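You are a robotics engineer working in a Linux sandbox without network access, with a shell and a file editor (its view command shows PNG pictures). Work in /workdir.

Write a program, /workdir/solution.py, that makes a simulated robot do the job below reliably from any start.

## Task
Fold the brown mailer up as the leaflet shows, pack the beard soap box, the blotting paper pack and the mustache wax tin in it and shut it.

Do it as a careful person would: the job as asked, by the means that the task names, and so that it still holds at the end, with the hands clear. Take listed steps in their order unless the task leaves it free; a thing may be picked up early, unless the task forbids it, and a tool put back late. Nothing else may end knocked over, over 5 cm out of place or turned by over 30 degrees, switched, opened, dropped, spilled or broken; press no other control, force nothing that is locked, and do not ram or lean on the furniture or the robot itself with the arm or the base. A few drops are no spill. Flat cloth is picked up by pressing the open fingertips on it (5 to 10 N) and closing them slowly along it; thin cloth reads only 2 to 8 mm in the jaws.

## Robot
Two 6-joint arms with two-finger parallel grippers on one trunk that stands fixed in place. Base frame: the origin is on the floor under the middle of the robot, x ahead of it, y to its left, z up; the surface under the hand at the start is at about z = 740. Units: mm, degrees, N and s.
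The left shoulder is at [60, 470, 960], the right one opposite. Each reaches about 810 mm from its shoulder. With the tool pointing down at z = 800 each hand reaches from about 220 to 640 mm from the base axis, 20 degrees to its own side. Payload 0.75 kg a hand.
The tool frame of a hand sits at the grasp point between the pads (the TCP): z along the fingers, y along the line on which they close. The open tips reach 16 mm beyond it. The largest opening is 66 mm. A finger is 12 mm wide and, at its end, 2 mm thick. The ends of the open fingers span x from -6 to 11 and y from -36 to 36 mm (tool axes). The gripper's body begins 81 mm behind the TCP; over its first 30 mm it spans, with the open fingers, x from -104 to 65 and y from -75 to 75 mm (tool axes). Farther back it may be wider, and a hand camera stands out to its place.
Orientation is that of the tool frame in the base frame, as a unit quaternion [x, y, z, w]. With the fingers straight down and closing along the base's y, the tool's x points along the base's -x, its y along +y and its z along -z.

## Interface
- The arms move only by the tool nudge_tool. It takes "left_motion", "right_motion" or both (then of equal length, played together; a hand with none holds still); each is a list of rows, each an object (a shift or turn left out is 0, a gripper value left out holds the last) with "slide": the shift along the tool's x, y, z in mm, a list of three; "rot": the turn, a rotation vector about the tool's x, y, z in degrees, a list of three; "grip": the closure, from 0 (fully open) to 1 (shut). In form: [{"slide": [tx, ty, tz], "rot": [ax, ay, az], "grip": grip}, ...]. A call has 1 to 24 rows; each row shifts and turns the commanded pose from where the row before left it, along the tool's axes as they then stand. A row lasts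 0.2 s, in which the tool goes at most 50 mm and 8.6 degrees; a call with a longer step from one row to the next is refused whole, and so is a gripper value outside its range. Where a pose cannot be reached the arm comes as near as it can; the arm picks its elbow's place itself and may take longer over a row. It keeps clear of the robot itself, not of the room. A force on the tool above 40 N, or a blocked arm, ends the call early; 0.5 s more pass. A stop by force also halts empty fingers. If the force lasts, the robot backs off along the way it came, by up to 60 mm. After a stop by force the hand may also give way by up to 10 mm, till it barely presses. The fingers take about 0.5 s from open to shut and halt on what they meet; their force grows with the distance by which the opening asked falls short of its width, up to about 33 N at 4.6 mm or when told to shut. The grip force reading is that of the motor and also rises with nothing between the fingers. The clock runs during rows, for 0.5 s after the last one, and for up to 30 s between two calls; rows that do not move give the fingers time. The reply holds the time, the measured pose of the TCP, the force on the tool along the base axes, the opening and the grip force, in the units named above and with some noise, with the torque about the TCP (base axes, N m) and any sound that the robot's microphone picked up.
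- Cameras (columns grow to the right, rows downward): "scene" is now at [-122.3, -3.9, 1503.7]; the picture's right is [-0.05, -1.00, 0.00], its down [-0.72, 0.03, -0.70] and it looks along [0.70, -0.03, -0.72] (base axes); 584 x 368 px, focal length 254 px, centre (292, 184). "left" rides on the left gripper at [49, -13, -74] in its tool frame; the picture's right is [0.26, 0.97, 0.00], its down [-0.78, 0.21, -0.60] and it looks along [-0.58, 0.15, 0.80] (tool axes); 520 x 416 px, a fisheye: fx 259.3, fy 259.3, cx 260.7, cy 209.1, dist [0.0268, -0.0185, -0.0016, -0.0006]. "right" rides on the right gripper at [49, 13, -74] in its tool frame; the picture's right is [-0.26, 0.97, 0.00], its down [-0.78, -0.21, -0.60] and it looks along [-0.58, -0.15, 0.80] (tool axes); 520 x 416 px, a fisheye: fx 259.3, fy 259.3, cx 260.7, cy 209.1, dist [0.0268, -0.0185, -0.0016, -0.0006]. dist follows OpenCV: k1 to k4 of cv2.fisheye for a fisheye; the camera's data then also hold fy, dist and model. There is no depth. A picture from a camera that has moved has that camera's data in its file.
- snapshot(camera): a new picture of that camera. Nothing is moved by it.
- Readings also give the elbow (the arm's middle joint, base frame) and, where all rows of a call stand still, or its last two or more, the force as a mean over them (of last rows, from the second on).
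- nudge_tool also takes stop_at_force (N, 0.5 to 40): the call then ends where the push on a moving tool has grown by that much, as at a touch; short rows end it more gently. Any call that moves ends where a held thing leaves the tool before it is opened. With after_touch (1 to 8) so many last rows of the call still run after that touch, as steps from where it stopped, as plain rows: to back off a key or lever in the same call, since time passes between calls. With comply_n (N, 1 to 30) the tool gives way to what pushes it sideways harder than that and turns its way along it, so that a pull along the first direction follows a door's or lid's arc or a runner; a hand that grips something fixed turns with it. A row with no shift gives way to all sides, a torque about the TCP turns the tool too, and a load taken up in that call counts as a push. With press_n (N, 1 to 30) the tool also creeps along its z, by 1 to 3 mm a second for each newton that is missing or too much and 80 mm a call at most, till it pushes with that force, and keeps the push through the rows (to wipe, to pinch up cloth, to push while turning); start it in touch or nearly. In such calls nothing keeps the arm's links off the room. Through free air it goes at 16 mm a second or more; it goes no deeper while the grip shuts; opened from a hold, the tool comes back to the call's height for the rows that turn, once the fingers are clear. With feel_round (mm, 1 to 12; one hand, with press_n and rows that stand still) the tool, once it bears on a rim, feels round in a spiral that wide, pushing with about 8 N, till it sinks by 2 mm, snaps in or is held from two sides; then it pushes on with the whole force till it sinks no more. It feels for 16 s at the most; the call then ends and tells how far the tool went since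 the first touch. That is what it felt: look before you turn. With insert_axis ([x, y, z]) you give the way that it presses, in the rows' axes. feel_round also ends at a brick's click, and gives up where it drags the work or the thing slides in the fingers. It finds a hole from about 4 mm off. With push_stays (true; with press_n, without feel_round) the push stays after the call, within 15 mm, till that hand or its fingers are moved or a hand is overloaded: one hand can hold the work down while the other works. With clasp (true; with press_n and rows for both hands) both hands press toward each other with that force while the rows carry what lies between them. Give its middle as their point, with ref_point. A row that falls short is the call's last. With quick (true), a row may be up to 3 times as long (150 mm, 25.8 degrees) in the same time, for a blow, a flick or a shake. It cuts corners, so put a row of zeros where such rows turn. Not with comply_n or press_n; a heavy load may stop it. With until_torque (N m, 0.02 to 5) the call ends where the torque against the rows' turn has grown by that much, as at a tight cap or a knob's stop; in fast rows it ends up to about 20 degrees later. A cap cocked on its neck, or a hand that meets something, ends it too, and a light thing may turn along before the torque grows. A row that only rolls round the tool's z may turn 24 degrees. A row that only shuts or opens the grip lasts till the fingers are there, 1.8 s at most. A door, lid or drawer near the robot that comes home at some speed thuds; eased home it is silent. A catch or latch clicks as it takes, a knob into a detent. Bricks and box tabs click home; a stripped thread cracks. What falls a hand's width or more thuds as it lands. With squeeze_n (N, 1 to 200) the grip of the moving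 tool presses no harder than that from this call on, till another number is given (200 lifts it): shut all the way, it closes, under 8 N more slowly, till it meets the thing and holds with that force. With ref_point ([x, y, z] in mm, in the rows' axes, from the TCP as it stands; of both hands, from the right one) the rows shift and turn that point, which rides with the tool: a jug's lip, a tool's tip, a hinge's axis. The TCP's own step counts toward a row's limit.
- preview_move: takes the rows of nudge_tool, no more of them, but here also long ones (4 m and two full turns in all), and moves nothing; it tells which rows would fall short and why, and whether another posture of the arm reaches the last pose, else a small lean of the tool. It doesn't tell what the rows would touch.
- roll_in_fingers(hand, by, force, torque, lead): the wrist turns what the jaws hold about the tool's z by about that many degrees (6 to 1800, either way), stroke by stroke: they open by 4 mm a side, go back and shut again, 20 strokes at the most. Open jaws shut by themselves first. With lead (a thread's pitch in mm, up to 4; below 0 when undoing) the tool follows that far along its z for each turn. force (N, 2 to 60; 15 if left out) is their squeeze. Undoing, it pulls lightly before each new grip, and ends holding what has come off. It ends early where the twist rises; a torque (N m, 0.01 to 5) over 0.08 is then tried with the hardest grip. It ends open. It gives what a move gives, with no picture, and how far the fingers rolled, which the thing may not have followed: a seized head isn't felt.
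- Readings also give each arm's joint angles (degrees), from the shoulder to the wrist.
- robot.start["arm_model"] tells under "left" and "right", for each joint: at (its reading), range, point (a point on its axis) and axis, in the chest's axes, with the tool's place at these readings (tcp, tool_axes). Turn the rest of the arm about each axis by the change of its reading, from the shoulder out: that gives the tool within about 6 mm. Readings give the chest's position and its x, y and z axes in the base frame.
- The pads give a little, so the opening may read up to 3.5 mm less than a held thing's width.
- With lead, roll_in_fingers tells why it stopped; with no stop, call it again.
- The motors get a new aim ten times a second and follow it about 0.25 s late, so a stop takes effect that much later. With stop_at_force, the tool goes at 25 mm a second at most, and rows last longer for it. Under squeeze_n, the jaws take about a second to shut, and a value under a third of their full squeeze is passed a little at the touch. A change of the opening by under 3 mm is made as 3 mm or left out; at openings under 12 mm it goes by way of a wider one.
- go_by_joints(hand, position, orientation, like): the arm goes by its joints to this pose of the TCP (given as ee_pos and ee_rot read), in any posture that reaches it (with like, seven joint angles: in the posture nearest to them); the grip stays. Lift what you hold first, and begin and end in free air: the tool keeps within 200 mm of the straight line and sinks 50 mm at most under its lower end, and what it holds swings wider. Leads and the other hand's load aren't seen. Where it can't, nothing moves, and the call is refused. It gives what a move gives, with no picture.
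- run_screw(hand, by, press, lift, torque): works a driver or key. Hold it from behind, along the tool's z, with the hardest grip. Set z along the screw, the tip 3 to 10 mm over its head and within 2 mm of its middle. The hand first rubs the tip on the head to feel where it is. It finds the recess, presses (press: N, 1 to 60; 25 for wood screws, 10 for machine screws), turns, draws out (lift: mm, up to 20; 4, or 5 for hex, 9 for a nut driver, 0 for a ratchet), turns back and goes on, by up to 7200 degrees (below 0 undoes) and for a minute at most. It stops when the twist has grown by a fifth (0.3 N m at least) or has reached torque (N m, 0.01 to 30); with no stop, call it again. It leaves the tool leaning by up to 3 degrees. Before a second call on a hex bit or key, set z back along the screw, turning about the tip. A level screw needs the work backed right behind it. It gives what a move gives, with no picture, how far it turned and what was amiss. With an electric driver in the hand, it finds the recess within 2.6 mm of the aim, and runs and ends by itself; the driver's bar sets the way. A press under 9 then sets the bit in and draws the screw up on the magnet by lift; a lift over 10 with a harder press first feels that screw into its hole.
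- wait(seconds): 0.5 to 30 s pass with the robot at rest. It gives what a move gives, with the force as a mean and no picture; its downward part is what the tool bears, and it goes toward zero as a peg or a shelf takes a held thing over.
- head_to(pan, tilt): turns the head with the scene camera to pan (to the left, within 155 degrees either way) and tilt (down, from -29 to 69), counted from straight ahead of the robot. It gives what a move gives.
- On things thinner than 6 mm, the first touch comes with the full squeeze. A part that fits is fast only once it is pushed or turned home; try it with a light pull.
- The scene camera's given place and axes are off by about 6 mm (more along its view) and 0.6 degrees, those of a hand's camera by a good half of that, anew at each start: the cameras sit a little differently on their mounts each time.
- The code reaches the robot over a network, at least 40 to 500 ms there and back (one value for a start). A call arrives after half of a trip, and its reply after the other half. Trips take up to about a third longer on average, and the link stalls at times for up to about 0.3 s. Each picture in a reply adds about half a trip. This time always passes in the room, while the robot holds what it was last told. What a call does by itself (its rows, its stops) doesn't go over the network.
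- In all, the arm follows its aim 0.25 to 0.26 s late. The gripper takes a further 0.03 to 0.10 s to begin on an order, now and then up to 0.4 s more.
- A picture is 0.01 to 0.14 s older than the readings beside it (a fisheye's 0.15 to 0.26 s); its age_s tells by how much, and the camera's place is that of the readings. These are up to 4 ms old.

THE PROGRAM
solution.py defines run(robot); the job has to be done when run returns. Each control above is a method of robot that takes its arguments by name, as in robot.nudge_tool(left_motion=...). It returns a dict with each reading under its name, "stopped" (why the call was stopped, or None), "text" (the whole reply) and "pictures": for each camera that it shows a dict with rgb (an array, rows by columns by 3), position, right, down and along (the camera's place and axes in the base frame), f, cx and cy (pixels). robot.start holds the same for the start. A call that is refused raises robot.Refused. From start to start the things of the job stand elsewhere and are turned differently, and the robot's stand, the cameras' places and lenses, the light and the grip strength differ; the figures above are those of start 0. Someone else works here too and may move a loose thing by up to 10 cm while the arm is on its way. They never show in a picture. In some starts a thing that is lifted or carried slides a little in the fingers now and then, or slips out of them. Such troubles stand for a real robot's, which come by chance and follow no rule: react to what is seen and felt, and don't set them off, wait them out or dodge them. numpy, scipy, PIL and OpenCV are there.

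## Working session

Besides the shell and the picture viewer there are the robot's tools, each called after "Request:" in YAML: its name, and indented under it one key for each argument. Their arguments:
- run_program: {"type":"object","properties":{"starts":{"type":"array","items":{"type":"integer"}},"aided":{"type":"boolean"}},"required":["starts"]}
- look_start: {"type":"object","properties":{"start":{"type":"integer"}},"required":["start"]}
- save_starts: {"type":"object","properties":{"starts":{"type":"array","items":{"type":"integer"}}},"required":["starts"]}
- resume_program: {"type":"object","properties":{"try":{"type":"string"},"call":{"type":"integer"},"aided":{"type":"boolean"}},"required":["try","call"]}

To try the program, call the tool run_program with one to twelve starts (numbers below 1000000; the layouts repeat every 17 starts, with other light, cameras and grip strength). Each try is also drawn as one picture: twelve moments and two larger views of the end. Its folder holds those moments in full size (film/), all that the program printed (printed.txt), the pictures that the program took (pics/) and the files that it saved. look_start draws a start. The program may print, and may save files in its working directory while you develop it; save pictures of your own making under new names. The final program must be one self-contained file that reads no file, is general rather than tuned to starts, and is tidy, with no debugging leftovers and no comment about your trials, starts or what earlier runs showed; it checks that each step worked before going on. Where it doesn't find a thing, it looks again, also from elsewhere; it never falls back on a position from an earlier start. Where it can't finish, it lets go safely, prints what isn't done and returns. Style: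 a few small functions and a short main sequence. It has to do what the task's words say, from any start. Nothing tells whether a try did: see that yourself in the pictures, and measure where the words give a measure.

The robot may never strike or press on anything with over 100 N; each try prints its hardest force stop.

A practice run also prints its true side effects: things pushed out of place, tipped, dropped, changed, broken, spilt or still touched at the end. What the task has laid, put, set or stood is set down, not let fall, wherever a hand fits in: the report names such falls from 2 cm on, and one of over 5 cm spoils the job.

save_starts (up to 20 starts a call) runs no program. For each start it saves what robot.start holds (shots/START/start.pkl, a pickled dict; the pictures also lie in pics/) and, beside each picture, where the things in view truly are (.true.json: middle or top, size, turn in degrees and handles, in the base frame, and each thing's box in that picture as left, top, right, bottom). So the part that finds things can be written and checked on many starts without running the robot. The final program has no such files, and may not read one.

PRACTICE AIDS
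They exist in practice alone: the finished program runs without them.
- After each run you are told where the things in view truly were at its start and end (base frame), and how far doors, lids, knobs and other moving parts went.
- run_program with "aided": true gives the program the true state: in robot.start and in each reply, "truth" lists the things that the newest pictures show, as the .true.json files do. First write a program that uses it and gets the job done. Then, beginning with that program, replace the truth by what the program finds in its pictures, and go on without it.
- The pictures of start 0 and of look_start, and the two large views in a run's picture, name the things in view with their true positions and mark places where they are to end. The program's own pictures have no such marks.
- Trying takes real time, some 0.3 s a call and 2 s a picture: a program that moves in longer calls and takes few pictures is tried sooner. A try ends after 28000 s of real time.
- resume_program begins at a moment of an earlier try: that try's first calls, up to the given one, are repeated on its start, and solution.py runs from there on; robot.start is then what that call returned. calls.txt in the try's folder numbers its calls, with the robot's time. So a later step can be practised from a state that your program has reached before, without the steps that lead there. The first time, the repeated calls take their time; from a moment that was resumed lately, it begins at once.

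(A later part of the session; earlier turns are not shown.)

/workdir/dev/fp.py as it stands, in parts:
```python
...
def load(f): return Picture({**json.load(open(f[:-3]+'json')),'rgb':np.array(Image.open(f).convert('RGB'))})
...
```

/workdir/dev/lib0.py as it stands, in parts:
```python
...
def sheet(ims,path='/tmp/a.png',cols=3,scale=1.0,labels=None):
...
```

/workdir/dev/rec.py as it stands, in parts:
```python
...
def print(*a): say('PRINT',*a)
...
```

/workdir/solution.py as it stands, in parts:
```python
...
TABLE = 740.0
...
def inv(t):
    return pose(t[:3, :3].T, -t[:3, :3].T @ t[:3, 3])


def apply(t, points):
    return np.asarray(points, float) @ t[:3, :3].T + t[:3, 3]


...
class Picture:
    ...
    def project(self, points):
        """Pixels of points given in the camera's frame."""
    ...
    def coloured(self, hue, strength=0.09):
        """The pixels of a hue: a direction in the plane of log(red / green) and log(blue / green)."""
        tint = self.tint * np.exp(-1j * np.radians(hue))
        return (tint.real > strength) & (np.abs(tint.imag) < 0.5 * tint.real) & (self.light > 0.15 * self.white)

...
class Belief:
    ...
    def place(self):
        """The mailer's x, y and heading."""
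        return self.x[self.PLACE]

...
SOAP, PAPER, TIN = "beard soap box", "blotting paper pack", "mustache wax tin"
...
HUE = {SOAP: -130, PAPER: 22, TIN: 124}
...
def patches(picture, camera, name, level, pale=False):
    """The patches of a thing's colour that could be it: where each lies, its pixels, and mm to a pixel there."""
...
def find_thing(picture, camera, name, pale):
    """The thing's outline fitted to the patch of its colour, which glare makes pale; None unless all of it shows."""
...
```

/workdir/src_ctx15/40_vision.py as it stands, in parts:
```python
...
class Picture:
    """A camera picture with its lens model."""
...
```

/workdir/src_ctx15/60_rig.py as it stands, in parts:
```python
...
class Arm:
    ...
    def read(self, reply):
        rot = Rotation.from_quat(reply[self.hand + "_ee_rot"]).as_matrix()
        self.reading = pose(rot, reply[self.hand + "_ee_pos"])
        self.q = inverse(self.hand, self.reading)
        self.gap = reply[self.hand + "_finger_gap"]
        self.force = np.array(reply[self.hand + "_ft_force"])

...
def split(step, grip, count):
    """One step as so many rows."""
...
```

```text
start 166: the program ran to its end; ended at 1661 s after 1037 calls; force stops 0; side effects: none; picture: runs/080_start166/film.png
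truly, at the start (base frame, mm): brown mailer middle [325.0, 42.0, 741.0], turned -66.0 degrees; beard soap box middle [464.0, 296.0, 750.0], turned 58.0 degrees; brown mailer inside top [329.0, 44.0, 743.0], turned -66.0 degrees; blotting paper pack middle [521.0, 386.0, 749.0], turned -4.0 degrees; mustache wax tin middle [406.0, -266.0, 749.0], turned 111.0 degrees; brown mailer right outer wall middle [377.0, -72.0, 741.0], turned to -0.0 degrees (shut 90.0, open 0.0); brown mailer right wall top middle [391.0, -104.0, 741.0], turned to 0.0 degrees (shut 90.0, open 0.0); brown mailer right front ear middle [294.0, -99.0, 741.0], turned to -0.0 degrees (shut 90.0, open 0.0); brown mailer right back ear middle [452.0, -27.0, 741.0], turned to 0.0 degrees (shut 90.0, open 0.0); brown mailer front wall middle [245.0, 6.0, 741.0], turned to 0.0 degrees (shut 90.0, open 0.0); brown mailer left back ear middle [357.0, 182.0, 741.0], turned to 0.0 degrees (shut 90.0, open 0.0); brown mailer right inner wall middle [405.0, -135.0, 741.0], turned to 0.0 degrees (shut 90.0, open 0.0); brown mailer back wall middle [406.0, 78.0, 741.0], turned to -0.0 degrees (shut 90.0, open 0.0); brown mailer left inner wall middle [245.0, 219.0, 741.0], turned to 0.0 degrees (shut 90.0, open 0.0); brown mailer left wall top middle [259.0, 188.0, 741.0], turned to 0.0 degrees (shut 90.0, open 0.0); brown mailer left lid wing middle [441.0, 210.0, 741.0], turned to 0.0 degrees (shut 90.0, open 0.0)
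truly, at the end (base frame, mm): brown mailer right wall top middle [377.0, -88.0, 804.0], turned to 90.8 degrees (shut 90.0, open 0.0); brown mailer left wall top middle [379.0, 92.0, 804.0], turned to 92.4 degrees (shut 90.0, open 0.0); brown mailer right outer wall middle [377.0, -91.0, 773.0], turned to 89.6 degrees (shut 90.0, open 0.0); brown mailer right lid wing middle [378.0, -79.0, 779.0], turned to 91.9 degrees (shut 90.0, open 0.0); brown mailer left outer wall middle [379.0, 96.0, 773.0], turned to 89.6 degrees (shut 90.0, open 0.0); brown mailer right inner wall middle [377.0, -84.0, 773.0], turned to 88.5 degrees (shut 90.0, open 0.0); brown mailer left lid wing middle [380.0, 83.0, 779.0], turned to 92.5 degrees (shut 90.0, open 0.0); brown mailer left inner wall middle [379.0, 88.0, 773.0], turned to 87.0 degrees (shut 90.0, open 0.0); brown mailer lid middle [378.0, 2.0, 802.0], turned to 91.5 degrees (shut 90.0, open 0.0); brown mailer front wall middle [321.0, 3.0, 773.0], turned to 89.4 degrees (shut 90.0, open 0.0); brown mailer back wall middle [434.0, 1.0, 773.0], turned to 90.9 degrees (shut 90.0, open 0.0)
truly, parts that move: brown mailer right outer wall turns from 90 (shut) to 0 (open) degrees: -0 at the start, -0.1 to 90.5 on the way, 89.6 at the end; brown mailer right wall top turns from 90 (shut) to 0 (open) degrees: 0 at the start, 0 to 99.2 on the way, 90.8 at the end; brown mailer right front ear turns from 90 (shut) to 0 (open) degrees: -0 at the start, -68.7 to 157.7 on the way, 89.5 at the end; brown mailer right back ear turns from 90 (shut) to 0 (open) degrees: 0 at the start, -47 to 152.5 on the way, 89.5 at the end; brown mailer front wall turns from 90 (shut) to 0 (open) degrees: 0 at the start, 0 to 158.1 on the way, 89.4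 at the end; brown mailer left back ear turns from 90 (shut) to 0 (open) degrees: 0 at the start, -46.7 to 153.6 on the way, 89.5 at the end; brown mailer right inner wall turns from 90 (shut) to 0 (open) degrees: 0 at the start, -0.1 to 107 on the way, 88.5 at the end; brown mailer back wall turns from 90 (shut) to 0 (open) degrees: -0 at the start, -0 to 152.8 on the way, 90.9 at the end
The mailer is folded, packed and shut.

start 167: the program ran to its end; ended at 1974 s after 1108 calls; force stops 0; side effects: none; picture: runs/080_start167/film.png
truly, at the start (base frame, mm): brown mailer middle [351.0, 27.0, 741.0], turned -101.0 degrees; beard soap box middle [591.0, 330.0, 750.0], turned -143.0 degrees; brown mailer inside top [355.0, 27.0, 743.0], turned -101.0 degrees; blotting paper pack middle [361.0, 319.0, 749.0], turned 75.0 degrees; mustache wax tin middle [457.0, -262.0, 749.0], turned -69.0 degrees; brown mailer right outer wall middle [327.0, -95.0, 741.0], turned to -0.0 degrees (shut 90.0, open 0.0); brown mailer right wall top middle [321.0, -130.0, 741.0], turned to 0.0 degrees (shut 90.0, open 0.0); brown mailer right back ear middle [414.0, -102.0, 741.0], turned to 0.0 degrees (shut 90.0, open 0.0); brown mailer right inner wall middle [314.0, -163.0, 741.0], turned to 0.0 degrees (shut 90.0, open 0.0); brown mailer right front ear middle [244.0, -69.0, 741.0], turned to -0.0 degrees (shut 90.0, open 0.0); brown mailer back wall middle [438.0, 11.0, 741.0], turned to -0.0 degrees (shut 90.0, open 0.0); brown mailer front wall middle [265.0, 44.0, 741.0], turned to 0.0 degrees (shut 90.0, open 0.0); brown mailer right lid wing middle [503.0, -109.0, 741.0], turned to 0.0 degrees (shut 90.0, open 0.0); brown mailer lid middle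 [522.0, -6.0, 741.0], turned to -0.0 degrees (shut 90.0, open 0.0); brown mailer left inner wall middle [388.0, 218.0, 741.0], turned to 0.0 degrees (shut 90.0, open 0.0); brown mailer left outer wall middle [375.0, 150.0, 741.0], turned to -0.0 degrees (shut 90.0, open 0.0)
truly, at the end (base frame, mm): brown mailer right wall top middle [366.0, -82.0, 804.0], turned to 91.8 degrees (shut 90.0, open 0.0); brown mailer left wall top middle [369.0, 98.0, 805.0], turned to 87.3 degrees (shut 90.0, open 0.0); brown mailer right outer wall middle [366.0, -85.0, 773.0], turned to 89.6 degrees (shut 90.0, open 0.0); brown mailer right lid wing middle [367.0, -73.0, 779.0], turned to 92.7 degrees (shut 90.0, open 0.0); brown mailer left outer wall middle [369.0, 102.0, 773.0], turned to 89.6 degrees (shut 90.0, open 0.0); brown mailer right inner wall middle [366.0, -78.0, 773.0], turned to 87.5 degrees (shut 90.0, open 0.0); brown mailer left lid wing middle [370.0, 89.0, 779.0], turned to 92.8 degrees (shut 90.0, open 0.0); brown mailer left inner wall middle [369.0, 94.0, 774.0], turned to 92.1 degrees (shut 90.0, open 0.0); brown mailer lid middle [368.0, 8.0, 802.0], turned to 91.5 degrees (shut 90.0, open 0.0); brown mailer front wall middle [311.0, 9.0, 773.0], turned to 89.3 degrees (shut 90.0, open 0.0); brown mailer back wall middle [423.0, 7.0, 773.0], turned to 91.0 degrees (shut 90.0, open 0.0)
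truly, parts that move: brown mailer right outer wall turns from 90 (shut) to 0 (open) degrees: -0 at the start, -0.1 to 90.5 on the way, 89.6 at the end; brown mailer right wall top turns from 90 (shut) to 0 (open) degrees: 0 at the start, 0 to 99.6 on the way, 91.8 at the end; brown mailer right back ear turns from 90 (shut) to 0 (open) degrees: 0 at the start, -49.2 to 151.5 on the way, 89.5 at the end; brown mailer right inner wall turns from 90 (shut) to 0 (open) degrees: 0 at the start, -0.1 to 110.1 on the way, 87.5 at the end; brown mailer right front ear turns from 90 (shut) to 0 (open) degrees: -0 at the start, -66 to 155.8 on the way, 89.5 at the end; brown mailer back wall turns from 90 (shut) to 0 (open) degrees: -0 at the start, -0 to 153.4 on the way, 91 at the end; brown mailer front wall turns from 90 (shut) to 0 (open) degrees: 0 at the start, 0 to 157.3 on the way, 89.3 at the end; brown mailer right lid wing turns from 90 (shut) to 0 (open) degrees: 0 at the start, 0 to 158.4 on the way, 92.7 at the end
The mailer is folded, packed and shut.

start 168: the program ran to its end; ended at 1796 s after 1085 calls; force stops 0; side effects: none; picture: runs/080_start168/film.png
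truly, at the start (base frame, mm): brown mailer middle [318.0, -7.0, 741.0], turned -86.0 degrees; beard soap box middle [407.0, 363.0, 750.0], turned -117.0 degrees; brown mailer inside top [322.0, -7.0, 743.0], turned -86.0 degrees; blotting paper pack middle [553.0, 312.0, 749.0], turned 105.0 degrees; mustache wax tin middle [384.0, -289.0, 749.0], turned -163.0 degrees; brown mailer right outer wall middle [326.0, -132.0, 741.0], turned to -0.0 degrees (shut 90.0, open 0.0); brown mailer right wall top middle [328.0, -167.0, 741.0], turned to 0.0 degrees (shut 90.0, open 0.0); brown mailer right back ear middle [412.0, -116.0, 741.0], turned to 0.0 degrees (shut 90.0, open 0.0); brown mailer right inner wall middle [331.0, -201.0, 741.0], turned to 0.0 degrees (shut 90.0, open 0.0); brown mailer right front ear middle [239.0, -128.0, 741.0], turned to -0.0 degrees (shut 90.0, open 0.0); brown mailer back wall middle [406.0, -1.0, 741.0], turned to -0.0 degrees (shut 90.0, open 0.0); brown mailer front wall middle [230.0, -13.0, 741.0], turned to 0.0 degrees (shut 90.0, open 0.0); brown mailer right lid wing middle [499.0, -101.0, 741.0], turned to 0.0 degrees (shut 90.0, open 0.0); brown mailer lid middle [492.0, 4.0, 741.0], turned to -0.0 degrees (shut 90.0, open 0.0); brown mailer left inner wall middle [305.0, 186.0, 741.0], turned to 0.0 degrees (shut 90.0, open 0.0); brown mailer left wall top middle [307.0, 152.0, 741.0], turned to 0.0 degrees (shut 90.0, open 0.0)
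truly, at the end (base frame, mm): brown mailer left wall top middle [366.0, 100.0, 805.0], turned to 90.0 degrees (shut 90.0, open 0.0); brown mailer right wall top middle [366.0, -81.0, 804.0], turned to 93.4 degrees (shut 90.0, open 0.0); brown mailer left outer wall middle [366.0, 103.0, 773.0], turned to 89.6 degrees (shut 90.0, open 0.0); brown mailer left lid wing middle [368.0, 90.0, 779.0], turned to 92.3 degrees (shut 90.0, open 0.0); brown mailer right outer wall middle [366.0, -84.0, 773.0], turned to 89.6 degrees (shut 90.0, open 0.0); brown mailer left inner wall middle [366.0, 96.0, 774.0], turned to 89.4 degrees (shut 90.0, open 0.0); brown mailer right lid wing middle [367.0, -71.0, 779.0], turned to 92.9 degrees (shut 90.0, open 0.0); brown mailer right inner wall middle [366.0, -77.0, 773.0], turned to 86.0 degrees (shut 90.0, open 0.0); brown mailer lid middle [367.0, 9.0, 802.0], turned to 91.3 degrees (shut 90.0, open 0.0); brown mailer front wall middle [309.0, 10.0, 773.0], turned to 89.4 degrees (shut 90.0, open 0.0); brown mailer back wall middle [422.0, 9.0, 773.0], turned to 90.9 degrees (shut 90.0, open 0.0); leaflet middle [722.0, 97.0, 873.0], turned -88.0 degrees
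truly, parts that move: brown mailer right outer wall turns from 90 (shut) to 0 (open) degrees: -0 at the start, -0.1 to 90.4 on the way, 89.6 at the end; brown mailer right wall top turns from 90 (shut) to 0 (open) degrees: 0 at the start, 0 to 99.2 on the way, 93.4 at the end; brown mailer right back ear turns from 90 (shut) to 0 (open) degrees: 0 at the start, -51.2 to 154.7 on the way, 89.5 at the end; brown mailer right inner wall turns from 90 (shut) to 0 (open) degrees: 0 at the start, -0.1 to 111.3 on the way, 86 at the end; brown mailer right front ear turns from 90 (shut) to 0 (open) degrees: -0 at the start, -69 to 154.2 on the way, 89.5 at the end; brown mailer back wall turns from 90 (shut) to 0 (open) degrees: -0 at the start, -0 to 154 on the way, 90.9 at the end; brown mailer front wall turns from 90 (shut) to 0 (open) degrees: 0 at the start, 0 to 158.2 on the way, 89.4 at the end; brown mailer right lid wing turns from 90 (shut) to 0 (open) degrees: 0 at the start, -1 to 159.1 on the way, 92.9 at the end
pack the blotting paper pack: the blotting paper pack is not where it was
The mailer is folded, packed and shut.

start 169: the program ran to its end; ended at 2093 s after 1160 calls; force stops 0; side effects: none; picture: runs/080_start169/film.png
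truly, at the start (base frame, mm): brown mailer middle [338.0, 62.0, 741.0], turned -125.0 degrees; beard soap box middle [393.0, 386.0, 750.0], turned -134.0 degrees; brown mailer inside top [341.0, 60.0, 743.0], turned -125.0 degrees; blotting paper pack middle [291.0, 294.0, 749.0], turned 72.0 degrees; mustache wax tin middle [463.0, -222.0, 749.0], turned -35.0 degrees; brown mailer right outer wall middle [267.0, -41.0, 741.0], turned to -0.0 degrees (shut 90.0, open 0.0); brown mailer right wall top middle [247.0, -69.0, 741.0], turned to 0.0 degrees (shut 90.0, open 0.0); brown mailer right back ear middle [344.0, -81.0, 741.0], turned to 0.0 degrees (shut 90.0, open 0.0); brown mailer right inner wall middle [228.0, -98.0, 741.0], turned to 0.0 degrees (shut 90.0, open 0.0); brown mailer right front ear middle [201.0, 17.0, 741.0], turned to -0.0 degrees (shut 90.0, open 0.0); brown mailer back wall middle [410.0, 12.0, 741.0], turned to -0.0 degrees (shut 90.0, open 0.0); brown mailer front wall middle [266.0, 112.0, 741.0], turned to 0.0 degrees (shut 90.0, open 0.0); brown mailer right lid wing middle [422.0, -123.0, 741.0], turned to 0.0 degrees (shut 90.0, open 0.0); brown mailer left front ear middle [332.0, 206.0, 741.0], turned to -0.0 degrees (shut 90.0, open 0.0); brown mailer lid middle [482.0, -37.0, 741.0], turned to -0.0 degrees (shut 90.0, open 0.0); brown mailer left inner wall middle [448.0, 222.0, 741.0], turned to 0.0 degrees (shut 90.0, open 0.0)
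truly, at the end (base frame, mm): brown mailer left wall top middle [355.0, 106.0, 805.0], turned to 88.7 degrees (shut 90.0, open 0.0); brown mailer right wall top middle [360.0, -74.0, 804.0], turned to 90.7 degrees (shut 90.0, open 0.0); brown mailer left outer wall middle [355.0, 109.0, 773.0], turned to 89.6 degrees (shut 90.0, open 0.0); brown mailer right outer wall middle [360.0, -78.0, 773.0], turned to 89.6 degrees (shut 90.0, open 0.0); brown mailer left lid wing middle [356.0, 97.0, 779.0], turned to 93.2 degrees (shut 90.0, open 0.0); brown mailer right lid wing middle [361.0, -65.0, 779.0], turned to 93.0 degrees (shut 90.0, open 0.0); brown mailer left inner wall middle [355.0, 102.0, 774.0], turned to 90.6 degrees (shut 90.0, open 0.0); brown mailer right inner wall middle [360.0, -70.0, 773.0], turned to 88.7 degrees (shut 90.0, open 0.0); brown mailer lid middle [358.0, 16.0, 802.0], turned to 91.5 degrees (shut 90.0, open 0.0); brown mailer front wall middle [301.0, 14.0, 773.0], turned to 89.5 degrees (shut 90.0, open 0.0); brown mailer back wall middle [413.0, 17.0, 773.0], turned to 90.9 degrees (shut 90.0, open 0.0)
truly, parts that move: brown mailer right outer wall turns from 90 (shut) to 0 (open) degrees: -0 at the start, -0.1 to 90.4 on the way, 89.6 at the end; brown mailer right wall top turns from 90 (shut) to 0 (open) degrees: 0 at the start, 0 to 99.3 on the way, 90.7 at the end; brown mailer right back ear turns from 90 (shut) to 0 (open) degrees: 0 at the start, -58.3 to 153.9 on the way, 89.5 at the end; brown mailer right inner wall turns from 90 (shut) to 0 (open) degrees: 0 at the start, -0.1 to 107.6 on the way, 88.7 at the end; brown mailer right front ear turns from 90 (shut) to 0 (open) degrees: -0 at the start, -68.1 to 154.5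 on the way, 89.5 at the end; brown mailer back wall turns from 90 (shut) to 0 (open) degrees: -0 at the start, -0 to 156.4 on the way, 90.9 at the end; brown mailer front wall turns from 90 (shut) to 0 (open) degrees: 0 at the start, 0 to 157.9 on the way, 89.5 at the end; brown mailer right lid wing turns from 90 (shut) to 0 (open) degrees: 0 at the start, 0 to 158.8 on the way, 93 at the end
clear the bench: the mustache wax tin is not where it was
The mailer is folded, packed and shut.

start 170: the program ran to its end; ended at 1643 s after 1049 calls; force stops 0; side effects: none; picture: runs/080_start170/film.png
truly, at the start (base frame, mm): brown mailer middle [321.0, 63.0, 741.0], turned -73.0 degrees; beard soap box middle [294.0, 372.0, 750.0], turned -165.0 degrees; brown mailer inside top [324.0, 64.0, 743.0], turned -73.0 degrees; blotting paper pack middle [563.0, 300.0, 749.0], turned 128.0 degrees; mustache wax tin middle [278.0, -214.0, 749.0], turned -14.0 degrees; brown mailer right outer wall middle [358.0, -57.0, 741.0], turned to -0.0 degrees (shut 90.0, open 0.0); brown mailer right wall top middle [368.0, -90.0, 741.0], turned to 0.0 degrees (shut 90.0, open 0.0); brown mailer right front ear middle [272.0, -72.0, 741.0], turned to -0.0 degrees (shut 90.0, open 0.0); brown mailer right inner wall middle [378.0, -123.0, 741.0], turned to 0.0 degrees (shut 90.0, open 0.0); brown mailer right back ear middle [437.0, -21.0, 741.0], turned to 0.0 degrees (shut 90.0, open 0.0); brown mailer front wall middle [237.0, 37.0, 741.0], turned to 0.0 degrees (shut 90.0, open 0.0); brown mailer back wall middle [405.0, 89.0, 741.0], turned to -0.0 degrees (shut 90.0, open 0.0); brown mailer right lid wing middle [519.0, 14.0, 741.0], turned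 to 0.0 degrees (shut 90.0, open 0.0); brown mailer left lid wing middle [457.0, 215.0, 741.0], turned to 0.0 degrees (shut 90.0, open 0.0); brown mailer left back ear middle [369.0, 198.0, 741.0], turned to 0.0 degrees (shut 90.0, open 0.0); brown mailer left inner wall middle [263.0, 248.0, 741.0], turned to 0.0 degrees (shut 90.0, open 0.0)
truly, at the end (base frame, mm): brown mailer right wall top middle [367.0, -84.0, 805.0], turned to 90.1 degrees (shut 90.0, open 0.0); brown mailer left wall top middle [369.0, 96.0, 805.0], turned to 89.2 degrees (shut 90.0, open 0.0); brown mailer right outer wall middle [367.0, -88.0, 773.0], turned to 89.6 degrees (shut 90.0, open 0.0); brown mailer left outer wall middle [369.0, 99.0, 773.0], turned to 89.6 degrees (shut 90.0, open 0.0); brown mailer right lid wing middle [368.0, -75.0, 779.0], turned to 92.7 degrees (shut 90.0, open 0.0); brown mailer right inner wall middle [367.0, -80.0, 774.0], turned to 89.3 degrees (shut 90.0, open 0.0); brown mailer left lid wing middle [370.0, 87.0, 779.0], turned to 91.7 degrees (shut 90.0, open 0.0); brown mailer left inner wall middle [369.0, 92.0, 774.0], turned to 90.2 degrees (shut 90.0, open 0.0); brown mailer lid middle [369.0, 6.0, 802.0], turned to 91.5 degrees (shut 90.0, open 0.0); brown mailer front wall middle [311.0, 7.0, 773.0], turned to 89.4 degrees (shut 90.0, open 0.0); leaflet middle [740.0, 121.0, 873.0], turned -90.0 degrees
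truly, parts that move: brown mailer right outer wall turns from 90 (shut) to 0 (open) degrees: -0 at the start, -0.1 to 90.5 on the way, 89.6 at the end; brown mailer right wall top turns from 90 (shut) to 0 (open) degrees: 0 at the start, 0 to 99.2 on the way, 90.1 at the end; brown mailer right front ear turns from 90 (shut) to 0 (open) degrees: -0 at the start, -69 to 157.6 on the way, 89.5 at the end; brown mailer right inner wall turns from 90 (shut) to 0 (open) degrees: 0 at the start, -0.1 to 110.4 on the way, 89.3 at the end; brown mailer right back ear turns from 90 (shut) to 0 (open) degrees: 0 at the start, -49.9 to 153 on the way, 89.5 at the end; brown mailer front wall turns from 90 (shut) to 0 (open) degrees: 0 at the start, 0 to 158.2 on the way, 89.4 at the end; brown mailer back wall turns from 90 (shut) to 0 (open) degrees: -0 at the start, -0 to 153.7 on the way, 90.9 at the end; brown mailer right lid wing turns from 90 (shut) to 0 (open) degrees: 0 at the start, 0 to 159.1 on the way, 92.7 at the end
The mailer is folded, packed and shut.

start 171: the program ran to its end; ended at 2034 s after 1072 calls; force stops 0; side effects: none; picture: runs/080_start171/film.png
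truly, at the start (base frame, mm): brown mailer middle [326.0, 64.0, 741.0], turned -79.0 degrees; beard soap box middle [432.0, 296.0, 750.0], turned -54.0 degrees; brown mailer inside top [330.0, 65.0, 743.0], turned -79.0 degrees; blotting paper pack middle [487.0, 422.0, 749.0], turned -43.0 degrees; mustache wax tin middle [432.0, -266.0, 749.0], turned 56.0 degrees; brown mailer left inner wall middle [289.0, 255.0, 741.0], turned to 0.0 degrees (shut 90.0, open 0.0); brown mailer left wall top middle [295.0, 221.0, 741.0], turned to 0.0 degrees (shut 90.0, open 0.0); brown mailer left back ear middle [389.0, 193.0, 741.0], turned to 0.0 degrees (shut 90.0, open 0.0); brown mailer left outer wall middle [302.0, 187.0, 741.0], turned to -0.0 degrees (shut 90.0, open 0.0); brown mailer right front ear middle [263.0, -65.0, 741.0], turned to -0.0 degrees (shut 90.0, open 0.0); brown mailer right outer wall middle [349.0, -59.0, 741.0], turned to -0.0 degrees (shut 90.0, open 0.0); brown mailer right wall top middle [356.0, -93.0, 741.0], turned to 0.0 degrees (shut 90.0, open 0.0); brown mailer left lid wing middle [477.0, 201.0, 741.0], turned to 0.0 degrees (shut 90.0, open 0.0); brown mailer front wall middle [240.0, 48.0, 741.0], turned to 0.0 degrees (shut 90.0, open 0.0); brown mailer right inner wall middle [363.0, -126.0, 741.0], turned to 0.0 degrees (shut 90.0, open 0.0); brown mailer right back ear middle [433.0, -32.0, 741.0], turned to 0.0 degrees (shut 90.0, open 0.0)
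truly, at the end (base frame, mm): brown mailer left wall top middle [353.0, 105.0, 805.0], turned to 88.6 degrees (shut 90.0, open 0.0); brown mailer right wall top middle [364.0, -75.0, 804.0], turned to 91.6 degrees (shut 90.0, open 0.0); brown mailer left outer wall middle [353.0, 108.0, 773.0], turned to 89.6 degrees (shut 90.0, open 0.0); brown mailer left lid wing middle [355.0, 96.0, 779.0], turned to 91.7 degrees (shut 90.0, open 0.0); brown mailer left inner wall middle [353.0, 101.0, 774.0], turned to 90.8 degrees (shut 90.0, open 0.0); brown mailer right outer wall middle [364.0, -78.0, 773.0], turned to 89.6 degrees (shut 90.0, open 0.0); brown mailer right lid wing middle [365.0, -66.0, 779.0], turned to 93.1 degrees (shut 90.0, open 0.0); brown mailer right inner wall middle [364.0, -71.0, 773.0], turned to 87.8 degrees (shut 90.0, open 0.0); brown mailer lid middle [359.0, 15.0, 802.0], turned to 91.4 degrees (shut 90.0, open 0.0); brown mailer front wall middle [302.0, 11.0, 773.0], turned to 89.3 degrees (shut 90.0, open 0.0); brown mailer back wall middle [414.0, 18.0, 773.0], turned to 91.0 degrees (shut 90.0, open 0.0)
truly, parts that move: brown mailer left inner wall turns from 90 (shut) to 0 (open) degrees: 0 at the start, -0.1 to 110.2 on the way, 90.8 at the end; brown mailer left wall top turns from 90 (shut) to 0 (open) degrees: 0 at the start, 0 to 98.8 on the way, 88.6 at the end; brown mailer left back ear turns from 90 (shut) to 0 (open) degrees: 0 at the start, -66 to 154.9 on the way, 89.5 at the end; brown mailer left outer wall turns from 90 (shut) to 0 (open) degrees: -0 at the start, -0 to 90.5 on the way, 89.6 at the end; brown mailer right front ear turns from 90 (shut) to 0 (open) degrees: -0 at the start, -63.5 to 151.9 on the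 way, 89.5 at the end; brown mailer right outer wall turns from 90 (shut) to 0 (open) degrees: -0 at the start, -0.1 to 90.4 on the way, 89.6 at the end; brown mailer right wall top turns from 90 (shut) to 0 (open) degrees: 0 at the start, 0 to 99.7 on the way, 91.6 at the end; brown mailer left lid wing turns from 90 (shut) to 0 (open) degrees: 0 at the start, -0.4 to 156.6 on the way, 91.7 at the end
The mailer is folded, packed and shut.
```

```bash
cd /workdir; ls runs/080_start163/pics/*.png | sed 's/.*pics.//' | tr '\n' ' '; cat src/55_things.py; cat src/70_setup.py; python3 - <<'EOF'
import glob,os
from PIL import Image,ImageDraw
fs=sorted(glob.glob('/workdir/runs/080_start163/pics/*.png'),key=lambda f:int(os.path.basename(f).split('_')[0]))[-16:]
W,H=400,300; S=Image.new('RGB',(W*4,H*4))
for k,f in enumerate(fs):
    im=Image.open(f).convert('RGB')
    if 'scene' in os.path.basename(f): im=im.crop((100,90,340,270))
    im=im.resize((W,H),Image.LANCZOS); ImageDraw.Draw(im).text((3,3),os.path.basename(f),fill='yellow'); S.paste(im,(k%4*W,k//4*H))
S.save('/workdir/dev/sheet.png')
EOF
```

```text
000_left.png 000_right.png 000_scene.png 002_left.png 004_right.png 007_scene.png 009_left.png 012_left.png 014_left.png 018_right.png 021_right.png 023_right.png 029_scene.png 030_scene.png 033_left.png 034_left.png 037_scene.png 038_scene.png 039_scene.png 040_scene.png 043_left.png 046_left.png 048_left.png 083_scene.png 084_scene.png 087_left.png 088_scene.png 089_scene.png 093_right.png 094_scene.png 095_scene.png 099_left.png 100_scene.png 104_right.png 105_scene.png 109_left.png 110_left.png 115_right.png 117_right.png 119_right.png 155_scene.png 156_scene.png 157_scene.png 158_left.png 159_right.png 160_scene.png 161_scene.png 163_left.png 164_scene.png 165_scene.png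 168_right.png 169_scene.png 172_left.png 173_scene.png 176_right.png 177_scene.png 180_left.png 181_left.png 182_scene.png 185_right.png 186_scene.png 187_scene.png # ---------------------------------------------------------------- the things to pack

SOAP, PAPER, TIN = "beard soap box", "blotting paper pack", "mustache wax tin"
SIZE = {SOAP: (66, 42, 20), PAPER: (62, 38, 18), TIN: (41, 41, 19)}
HUE = {SOAP: -130, PAPER: 22, TIN: 124}
COMPASS = np.array([rz(a)[:2, 0] for a in range(0, 360, 15)])


class Sighting:
    """A thing as it lies: the middle of its foot, the heading of its length, and its length, width and height."""

    def __init__(self, name, size, place, heading):
        self.name, self.size, self.place, self.heading = name, size, np.array(place, float), heading

    def corners(self):
        round_ = self.size[0] == self.size[1]
        foot = COMPASS if round_ else np.array([(1, 1), (1, 0), (1, -1), (-1, -1), (-1, 0), (-1, 1)])
        points = [(*(p * self.size[:2] / 2), z) for p in foot for z in (0, self.size[2])]
        return apply(pose(rz(self.heading), self.place), points)


def patches(picture, camera, name, level, pale=False):
    """The patches of a thing's colour that could be it: where each lies, its pixels, and mm to a pixel there."""
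    mask = picture.coloured(HUE[name], 0.04 if pale or picture.white > 250 else 0.09)
    mask = cv2.morphologyEx(mask.astype(np.uint8), cv2.MORPH_CLOSE, np.ones((3, 3)))
    for contour in cv2.findContours(mask, cv2.RETR_EXTERNAL, cv2.CHAIN_APPROX_NONE)[0]:
        pixels = contour[:, 0].astype(float)
        ray = camera[:3, :3] @ picture.rays(pixels.mean(0))
        distance = (level + 10 - camera[2, 3]) / min(ray[2], -1e-3)
        place, scale = camera[:3, 3] + distance * ray - 10 * UP, distance / picture.focal[0]
        if 250 < cv2.contourArea(contour) * scale ** 2 < 8000 and 130 < place[0] < 800 and abs(place[1]) < 620:
            if not pale or sample(picture.light, pixels).mean() > 0.4 * picture.white:
                yield place, pixels, scale


def find_thing(picture, camera, name, pale):
    """The thing's outline fitted to the patch of its colour, which glare makes pale; None unless all of it shows."""
    length, width, height = SIZE[name]
    lies = [(length, width, height)] + [(length, height, width), (width, height, length)] * (name != TIN)
    best, lowest = None, np.inf
    for place, pixels, scale in patches(picture, camera, name, TABLE, pale):
        extent = (pixels @ COMPASS.T).max(0) + 0.4

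        def misfit(x, size):
            corners = Sighting(name, size, (x[0], x[1], TABLE), x[2]).corners()
            return (picture.project(apply(inv(camera), corners)) @ COMPASS.T).max(0) - extent

        for size in lies:
            headings = sorted(range(0, 180, 15), key=lambda a: np.std(misfit([*place[:2], a], size)))
            fit = least_squares(misfit, [*place[:2], headings[0]], args=(size,), x_scale=(1, 1, 3), max_nfev=12)
            miss = np.sqrt(np.mean(fit.fun ** 2)) * scale / (1.2 + scale) * (1 if size == lies[0] else 2)
            if miss < min(lowest, 1.3):
                best, lowest = Sighting(name, size, (*fit.x[:2], TABLE), fit.x[2]), miss
                best.miss = miss
    return best


# ---------------------------------------------------------------- finding the mailer

def find_mailer(rig):
    """Find the flat blank from the head, turning it if need be."""
    belief = rig.belief
    for pan, tilt in ((0, 55), (12, 48), (-12, 62), (0, 55)):
        rig.take(rig.robot.head_to(pan=pan, tilt=tilt))
        scene = rig.picture("scene")
        place = find_blank(scene, belief.camera("scene", scene))
        if place is not None:
            belief.reset(belief.PLACE, place, (20, 20, 4))
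            if belief.update("scene", scene, (7, 4, 3, 2)) > GOOD_FIT:
                return
    raise Unfinished("the mailer is nowhere to be seen")


def calibrate(rig):
    """Learn how the cameras sit and how the joints misread, from the fingers and from several views of the blank."""
    belief = rig.belief
    for hand in SIDE:
        rig.jump(hand, home(hand).tool)
        belief.reset(belief.CAMERA[hand], *fit_fingers(rig.picture(hand), hand, rig.arms[hand].gap)[:2])
    find_mailer(rig)
    views = (180, 20, 90, (0, 40, 130)), (90, 35, 90, (10, 120, 90)), (150, 25, 30, (60, 20, 110))
    for hand, s in SIDE.items():
        good = 0
        for heading, lean, toward, shift in 2 * views:
            point = belief.box()[:3, 3] + np.multiply(shift, (1, s, 1))
            way = at(attitude(heading * s, lean, toward * s), np.maximum(point, (290, -np.inf, 0)), OPENING)
            while np.linalg.norm(apply(way.tool, (0, 0, -HAND)) - shoulder(hand)) > 570:
                way = way.shifted((-3, 10 * s, 0))
            rig.go(hand, way, way, step=40)
            if rig.look(hand, (28, 20, 12, 7, 4, 3)) > GOOD_FIT:
                good += 1
            else:
                say('view failed', hand, heading)
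                rig.go(hand, home(hand), step=40)
                find_mailer(rig)
            if good == 3:
                break
        rig.go(hand, home(hand), step=40)
```

View /workdir/dev/sheet.png

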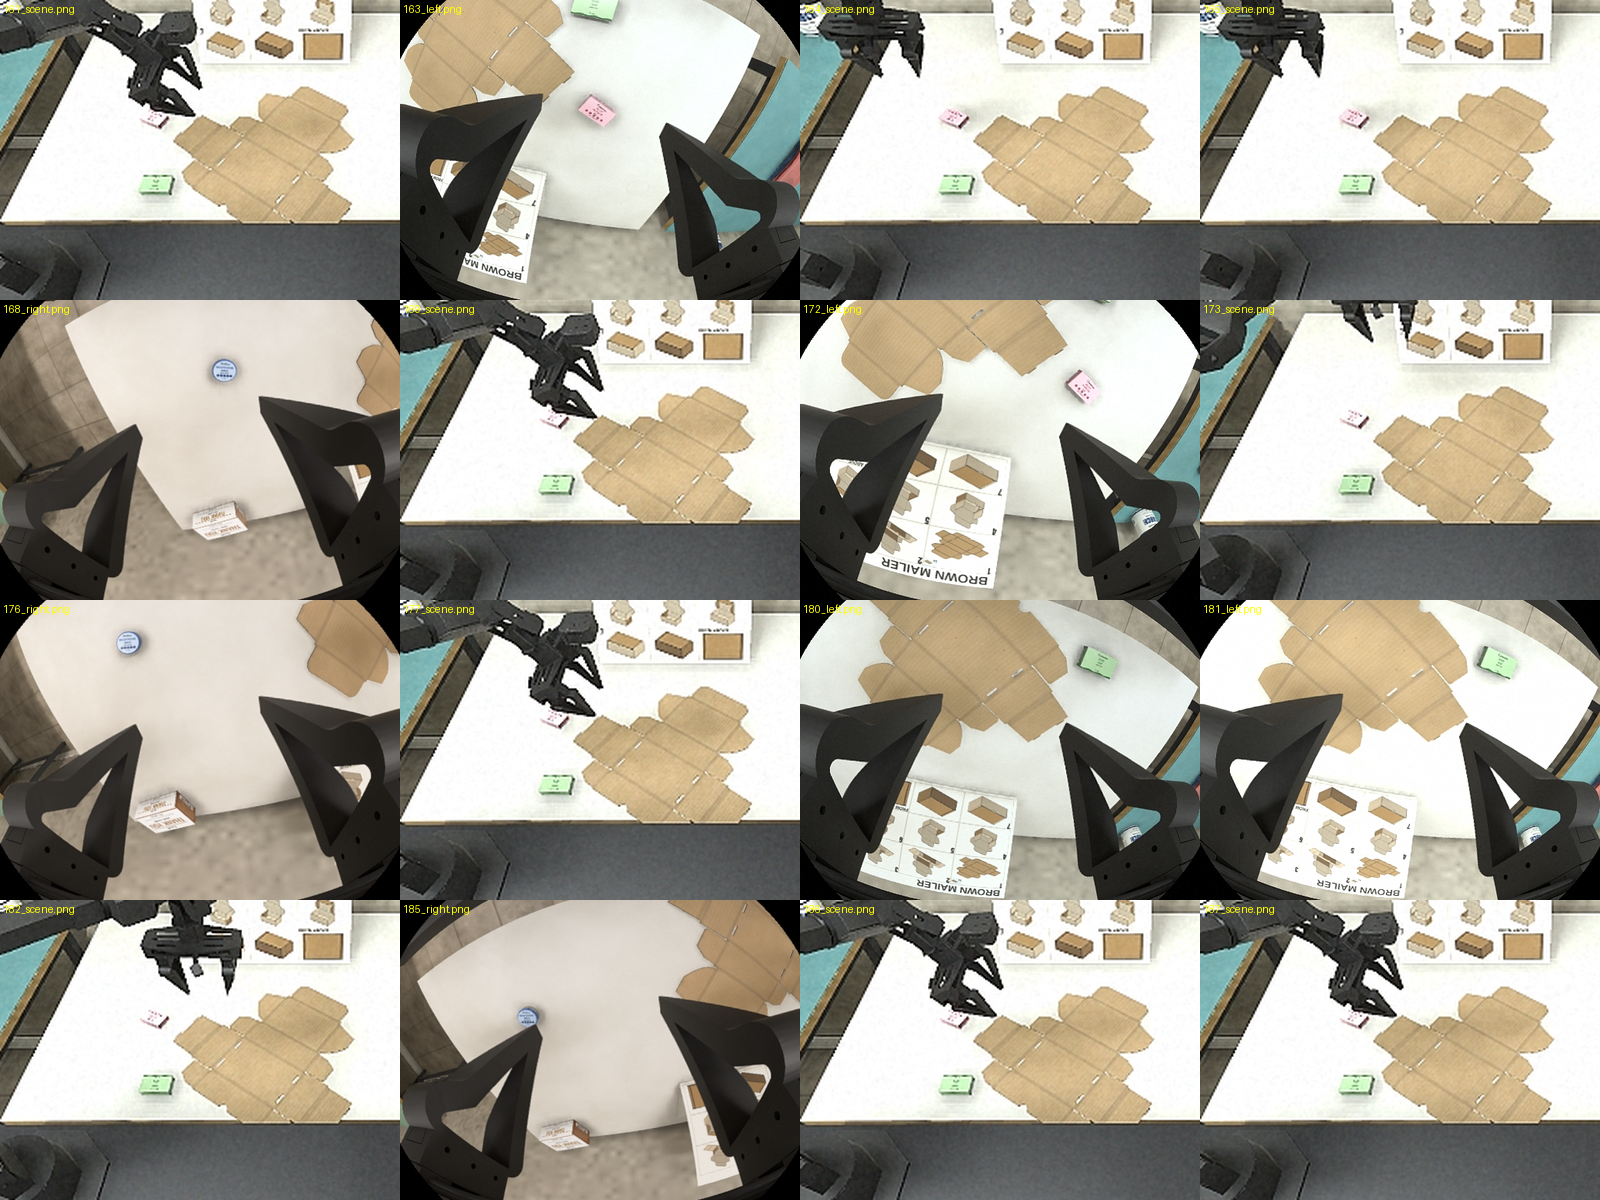

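```bash
cd /workdir; sed -n 1,62p src/40_vision.py; ls dev/*.py | tr '\n' ' '; ls shots | wc -l; cat > /tmp/d.py <<'EOF'
import glob,os,json,numpy as np
from PIL import Image
exec(open('/workdir/solution.py').read())
d='/workdir/runs/080_start163/pics/'
out=[]
for n in '161_scene 164_scene 173_scene 180_left 181_left 187_scene'.split():
    j=json.load(open(d+n+'.json')); rgb=np.array(Image.open(d+n+'.png').convert('RGB'))
    P=Picture({**j,'rgb':rgb}) if 0 else None
    print(n,{k:j[k] for k in j if k in('position','age_s')})
EOF
python3 /tmp/d.py; grep -n "def picture" -A12 src/60_rig.py; grep -n "def camera" -A12 src/50_belief.py
```

```text
# ---------------------------------------------------------------- pictures

class Picture:
    """A camera picture with its lens model."""

    def __init__(self, data):
        axes = np.array([data["right"], data["down"], data["along"]]).T
        self.pose = pose(Rotation.from_matrix(axes).as_matrix(), data["position"])
        self.focal = np.array([data["f"], data.get("fy", data["f"])])
        self.centre = np.array([data["cx"], data["cy"]])
        self.dist = data.get("dist") if data.get("model") == "fisheye" else None
        self.rgb = cv2.GaussianBlur(data["rgb"].astype(np.float32), (0, 0), 0.6)
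        soft = cv2.GaussianBlur(self.rgb, (0, 0), 0.8) + 4
        self.warmth = np.log(soft[..., 0] / soft[..., 2])
        self.light = soft.max(2)
        self.white = np.percentile(self.light, 90)
        self.dark = self.light < 0.36 * self.white
        tint = np.log(soft[..., ::2] / soft[..., 1:2]) @ (1, 1j)
        self.tint = tint - np.mean(tint[self.light >= 0.98 * self.white])

    def bent(self, angle):
        return angle * np.polyval([*self.dist[::-1], 1], angle * angle)

    def project(self, points):
        """Pixels of points given in the camera's frame."""
        if self.dist is None:
            scale = 1 / np.maximum(points[..., 2], 1e-3)
        else:
            r = np.hypot(points[..., 0], points[..., 1]) + 1e-9
            scale = self.bent(np.minimum(np.arctan2(r, points[..., 2]), 1.5)) / r
        return self.centre + self.focal * points[..., :2] * scale[..., None]

    def rays(self, pixels):
        xy = (np.asarray(pixels, float) - self.centre) / self.focal
        if self.dist is None:
            return unit(np.concatenate([xy, np.ones_like(xy[..., :1])], -1))
        r = np.linalg.norm(xy, axis=-1, keepdims=True) + 1e-9
        angle = np.minimum(r, 1.4)
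        for _ in range(5):
            angle = np.minimum(angle + r - self.bent(angle), 1.5)
        return np.concatenate([xy / r * np.sin(angle), np.cos(angle)], -1)

    def coloured(self, hue, strength=0.09):
        """The pixels of a hue: a direction in the plane of log(red / green) and log(blue / green)."""
        tint = self.tint * np.exp(-1j * np.radians(hue))
        return (tint.real > strength) & (np.abs(tint.imag) < 0.5 * tint.real) & (self.light > 0.15 * self.white)

    def inside(self, pixels, margin=4):
        size = np.array(self.dark.shape[::-1])
        return np.all((pixels > margin) & (pixels < size - 1 - margin), -1)


def sample(image, pixels):
    return map_coordinates(image, [pixels[..., 1], pixels[..., 0]], order=1, mode="nearest", output=np.float32)


def profiles(image, pixels, normals, offsets, spread=1.0):
    """The image along each normal, averaged over three parallel lines."""
    line = pixels[:, None] + normals[:, None] * offsets[None, :, None]
    along = (normals[:, ::-1] * (1, -1))[:, None] * spread
    return sum(sample(image, line + k * along) for k in (-1, 0, 1)) / 3

dev/brief.py dev/build.py dev/build2.py dev/cal1.py dev/cal2.py dev/cal3.py dev/cal4.py dev/cal5.py dev/calls.py dev/d.py dev/dfull.py dev/dry.py dev/e1.py dev/e10.py dev/e11.py dev/e12.py dev/e13.py dev/e14.py dev/e15.py dev/e16.py dev/e17.py dev/e18.py dev/e19.py dev/e2.py dev/e20.py dev/e21.py dev/e22.py dev/e23.py dev/e24.py dev/e25.py dev/e26.py dev/e27.py dev/e28.py dev/e29.py dev/e3.py dev/e30.py dev/e4.py dev/e5.py dev/e6.py dev/e7.py dev/e8.py dev/e9.py dev/e_cal.py dev/ed.py dev/exp_roll.py dev/final.py dev/final_074.py dev/final_080.py dev/fing.py dev/fp.py dev/fp2.py dev/full.py dev/full_stop.py dev/geo.py dev/kin.py dev/lib.py dev/lib0.py dev/mosaic.py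 dev/moves.py dev/neg.py dev/ov.py dev/pk.py dev/reach.py dev/reach2.py dev/rec.py dev/replay.py dev/roll_new.py dev/rolls.py dev/series.py dev/sheet.py dev/show.py dev/sum.py dev/sv.py dev/tr.py dev/view.py dev/x.py 17
161_scene {'position': [-131.6, -0.1, 1490.8], 'age_s': 0.034}
164_scene {'position': [-131.6, -0.1, 1490.8], 'age_s': 0.032}
173_scene {'position': [-131.6, -0.1, 1490.8], 'age_s': 0.032}
180_left {'position': [299.6, 181.0, 1089.1], 'age_s': 0.161}
181_left {'position': [299.3, 180.6, 1089.1], 'age_s': 0.185}
187_scene {'position': [-131.6, -0.1, 1490.8], 'age_s': 0.042}
205:    def picture(self, camera):
206-        return Picture(self.listen(self.robot.snapshot(camera=camera))["pictures"][camera])
207-
208-    def look(self, camera, reaches=(12, 7, 4, 3)):
209-        return self.belief.update(camera, self.picture(camera), reaches)
210-
211-
212-def attitude(heading, lean=0.0, toward=0.0):
213-    """The tool pointing down with the camera's side toward `heading`, its wrist then leant toward an azimuth."""
214-    return turn(rz(toward) @ (0, 1, 0), lean) @ rz(heading + 180) @ ry(180)
215-
216-
217-def at(rot, point, gap=0.0, finger=0, force=(0, 0, 0)):
10:def camera_mount(hand):
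11-    s = SIDE[hand]
12-    axes = np.array([[0.256 * s, 0.9667, 0], [-0.7756, 0.2055 * s, -0.5969], [-0.577, 0.1528 * s, 0.8023]]).T
13-    return pose(Rotation.from_matrix(axes).as_matrix(), [48.55, -13.0 * s, -73.8])
14-
15-
16-def fit_fingers(picture, hand, gap):
17-    """How a hand's camera really sits on its mount, from the outline of the open fingers."""
18-    points, tangents = [], []
19-    for sign in (1, -1):
20-        corners = (FINGER_CORNERS + (0, gap / 2, 0)) * (1, sign, 1)
21-        for a, b in corners[[(0, 1), (1, 2), (3, 4)]]:
22-            points += list(np.linspace(0.85 * a + 0.15 * b, 0.15 * a + 0.85 * b, 8))
--
103:    def camera_model(self, name, picture):
104-        """The camera's true pose as a function of the state."""
105-        if name == "scene":
106-            return lambda x: picture.pose @ small_pose(x[self.CAMERA[name]])
107-        mount = camera_mount(name)
108-        q = inverse(name, picture.pose @ inv(mount))
109-        return lambda x: self.tool(name, q, x) @ small_pose(x[self.JITTER]) @ mount @ small_pose(x[self.CAMERA[name]])
110-
111:    def camera(self, name, picture):
112-        return self.camera_model(name, picture)(self.x)
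113-
114-    def update(self, name, picture, reaches):
115-        """Take in a picture of the mailer. Returns the share of the expected edges that it shows."""
116-        self.reset(self.JITTER, 0, [0.5, 0.5, 0.4, 0.12, 0.12, 0.12])
117-        camera = self.camera_model(name, picture)
118-        x, cov, edges = fit_mailer(picture, lambda x: (inv(self.box(x)) @ camera(x), self.angles(x)),
119-                                   self.x, self.cov, reaches)
120-        share = edges["agree"].sum() / ((~edges["hidden"]).sum() + 10)
121-        self.edges = edges
122-        if share > GOOD_FIT:
123-            self.x, self.cov = x, (cov + cov.T) / 2
```

```bash
cd /workdir; cat dev/fp2.py | head -40; cat dev/neg.py | head -30; cat > /tmp/d.py <<'EOF'
import glob,os,json,numpy as np
from PIL import Image
exec(open('/workdir/solution.py').read())
d='/workdir/runs/080_start163/pics/'
tiles=[]
for n in '157_scene 161_scene 164_scene 173_scene 180_left 181_left 187_scene'.split():
    j=json.load(open(d+n+'.json')); rgb=np.array(Image.open(d+n+'.png').convert('RGB'))
    P=Picture({**j,'rgb':rgb}); cam=P.pose
    c=P.project(apply(inv(cam),np.array([310,363,755.]))).astype(int); r=16 if 'scene' in n else 45
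    print(n,'white',round(P.white),[ (f and (f.place[:2].round(),round(f.heading))) for f in (find_thing(P,cam,SOAP,p) for p in (False,True))],[(p.round(),round(cv2.contourArea(px.astype(np.float32))*s*s)) for p,px,s in patches(P,cam,SOAP,TABLE)])
    col=[rgb]+[np.dstack([P.coloured(HUE[SOAP],s)*255]*3).astype(np.uint8) for s in (.04,.09)]
    tiles.append(np.vstack([cv2.resize(a[max(c[1]-r,0):c[1]+r,c[0]-r:c[0]+r],(220,220),interpolation=cv2.INTER_NEAREST) for a in col]))
Image.fromarray(np.hstack(tiles)).save('/workdir/dev/sheet.png')
EOF
python3 /tmp/d.py
```

```text
import pickle,numpy as np
o=pickle.load(open('/workdir/dev/fp0.pkl','rb'))+pickle.load(open('/workdir/dev/fp1.pkl','rb'))
for name in sorted({x[1] for x in o}):
  for pale in (False,True):
    for cam in('scene','hand'):
      s=[x for x in o if x[1]==name and x[2]==pale and ('scene' in x[0])==(cam=='scene')]
      for lab,ss in(('T',[x for x in s if x[4]<80]),('F',[x for x in s if x[4]>=80])):
        if ss: print(name[:5],pale,cam,lab,len(ss),'light',np.percentile([x[5] for x in ss],[0,2,10,50,90,100]).round(2),'ring',np.percentile([x[6] for x in ss],[0,10,50,90,100]).round(2))
for x in o:
    if x[4]>80 and x[5]>0.42 and (x[9] is None or x[9][2]<760) and x[4]>130: print(x[0][14:],x[1][:5],x[2],x[3].round(),round(x[4]),round(x[5],2),round(x[6],2),round(x[7],2),x[8].round())
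"""neg.py run/starts: how much better than the alternative each step's true outcome fits the pictures"""
exec(open('/workdir/dev/lib.py').read())
import multiprocessing as mp
sh=lambda k:k.replace('left ','L').replace('right ','R').replace('front ear','fe').replace('back ear','be').replace('outer','o').replace('inner','i').replace('top','t').replace('wing','w').replace('front','F').replace('back','B')
exec(os.environ.get('SET',''))
ALT=[({'back':0,'lid':0},{'back':34,'lid':2}),({'front':38},{'front':92}),({'back':32},{'back':88})]
for h in SIDE:
    ALT+=[({h+' front ear':-36},{h+' front ear':90}),({h+' back ear':-30},{h+' back ear':90}),({h+' outer':0,h+' top':0,h+' inner':0},{h+' outer':45,h+' top':10,h+' inner':10}),
     ({h+' outer':51,h+' top':33,h+' inner':72},{h+' outer':90,h+' top':85,h+' inner':95}),({h+' wing':0},{h+' wing':93})]
ALT+=[({'tuck':0},{'tuck':66})]
def one(a):
    run,st=a; out=[]; true={n:0. for n in HINGES}; S=surveys(run,st); T=[]
    for k,P,lab in S:
        true={**true,**k['angles']}; T.append(true)
    for i,(k,P,lab) in enumerate(S):
        if len(k['names'])<3: continue
        B=Belief(); B.x,B.cov=k['x'].copy(),k['cov'].copy(); true=T[i]
        place=k['true']+k['err']+(S[0][0]['x'][Belief.PLACE]*0) if False else None
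        pics_={c:Picture(p) for c,p in zip(k['names'],P)}
        B.expect(true,1); interpret(B,pics_,{}); place=B.place()
        G=[Glimpse(p,B.camera(c,p),2 if c=='scene' else 5) for c,p in pics_.items()]
        mis=lambda A:np.array([g.misfit([box_at(place)@p for p in fold(A).values()]) for g in G])
        for a,b in ALT:
            n=list(a)[0]; isb=lambda t:abs(t[n]-b[n])<abs(t[n]-a[n])
            prev=next((T[j] for j in range(i-1,-1,-1) if len(S[j][0]['names'])==3),T[0]); nxt=next((T[j] for j in range(i+1,len(S)) if len(S[j][0]['names'])==3),true)
            if isb(true)!=isb(prev) or isb(true)!=isb(nxt):
                d=mis({**true,**a})-mis({**true,**b}); out.append((f"{sh(n)}{a[n]}>{b[n]}",isb(true),st,d))
    return out
if __name__=='__main__':
    jobs=[(int(a.split('/')[0]),int(s)) for a in sys.argv[1:] for s in a.split('/')[1].split(',')]
157_scene white 255 [(array([ 558., -380.]), 150), None] [(array([ 134., -608.,  740.]), 749), (array([136., 469., 740.]), 737), (array([152., 613., 740.]), 413), (array([298., 362., 740.]), 5384), (array([ 443., -581.,  740.]), 511), (array([ 557., -381.,  740.]), 1109), (array([589., 391., 740.]), 379), (array([ 728., -488.,  740.]), 697)]
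161_scene white 255 [None, None] [(array([137., 587., 740.]), 397), (array([ 153., -517.,  740.]), 426), (array([293., 352., 740.]), 5513), (array([ 432., -449.,  740.]), 488), (array([ 663., -466.,  740.]), 395), (array([669., 443., 740.]), 279), (array([747., 407., 740.]), 312), (array([ 742., -438.,  740.]), 357), (array([ 759., -525.,  740.]), 428), (array([ 752., -386.,  740.]), 1769)]
164_scene white 256 [(array([311., 361.]), 97), (array([311., 361.]), 97)] [(array([312., 360., 740.]), 4907), (array([ 458., -576.,  740.]), 303), (array([ 728., -486.,  740.]), 2532)]
173_scene white 256 [None, None] [(array([151., 592., 740.]), 518), (array([153., 541., 740.]), 1229), (array([185., 588., 740.]), 336), (array([305., 359., 740.]), 5536), (array([ 437., -474.,  740.]), 390), (array([ 624., -442.,  740.]), 2053)]
180_left white 244 [(array([301., 332.]), 93), (array([301., 331.]), 92)] [(array([301., 331., 740.]), 2896)]
181_left white 259 [None, None] [(array([296., 329., 740.]), 3670)]
187_scene white 254 [(array([310., 360.]), 96), (array([310., 360.]), 96)] [(array([ 146., -519.,  740.]), 262), (array([172., 531., 740.]), 295), (array([311., 360., 740.]), 4885), (array([ 505., -332.,  740.]), 272), (array([ 510., -569.,  740.]), 645), (array([ 524., -534.,  740.]), 438), (array([ 581., -533.,  740.]), 294), (array([ 799., -492.,  740.]), 590), (array([ 772., -308.,  740.]), 547)]
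```

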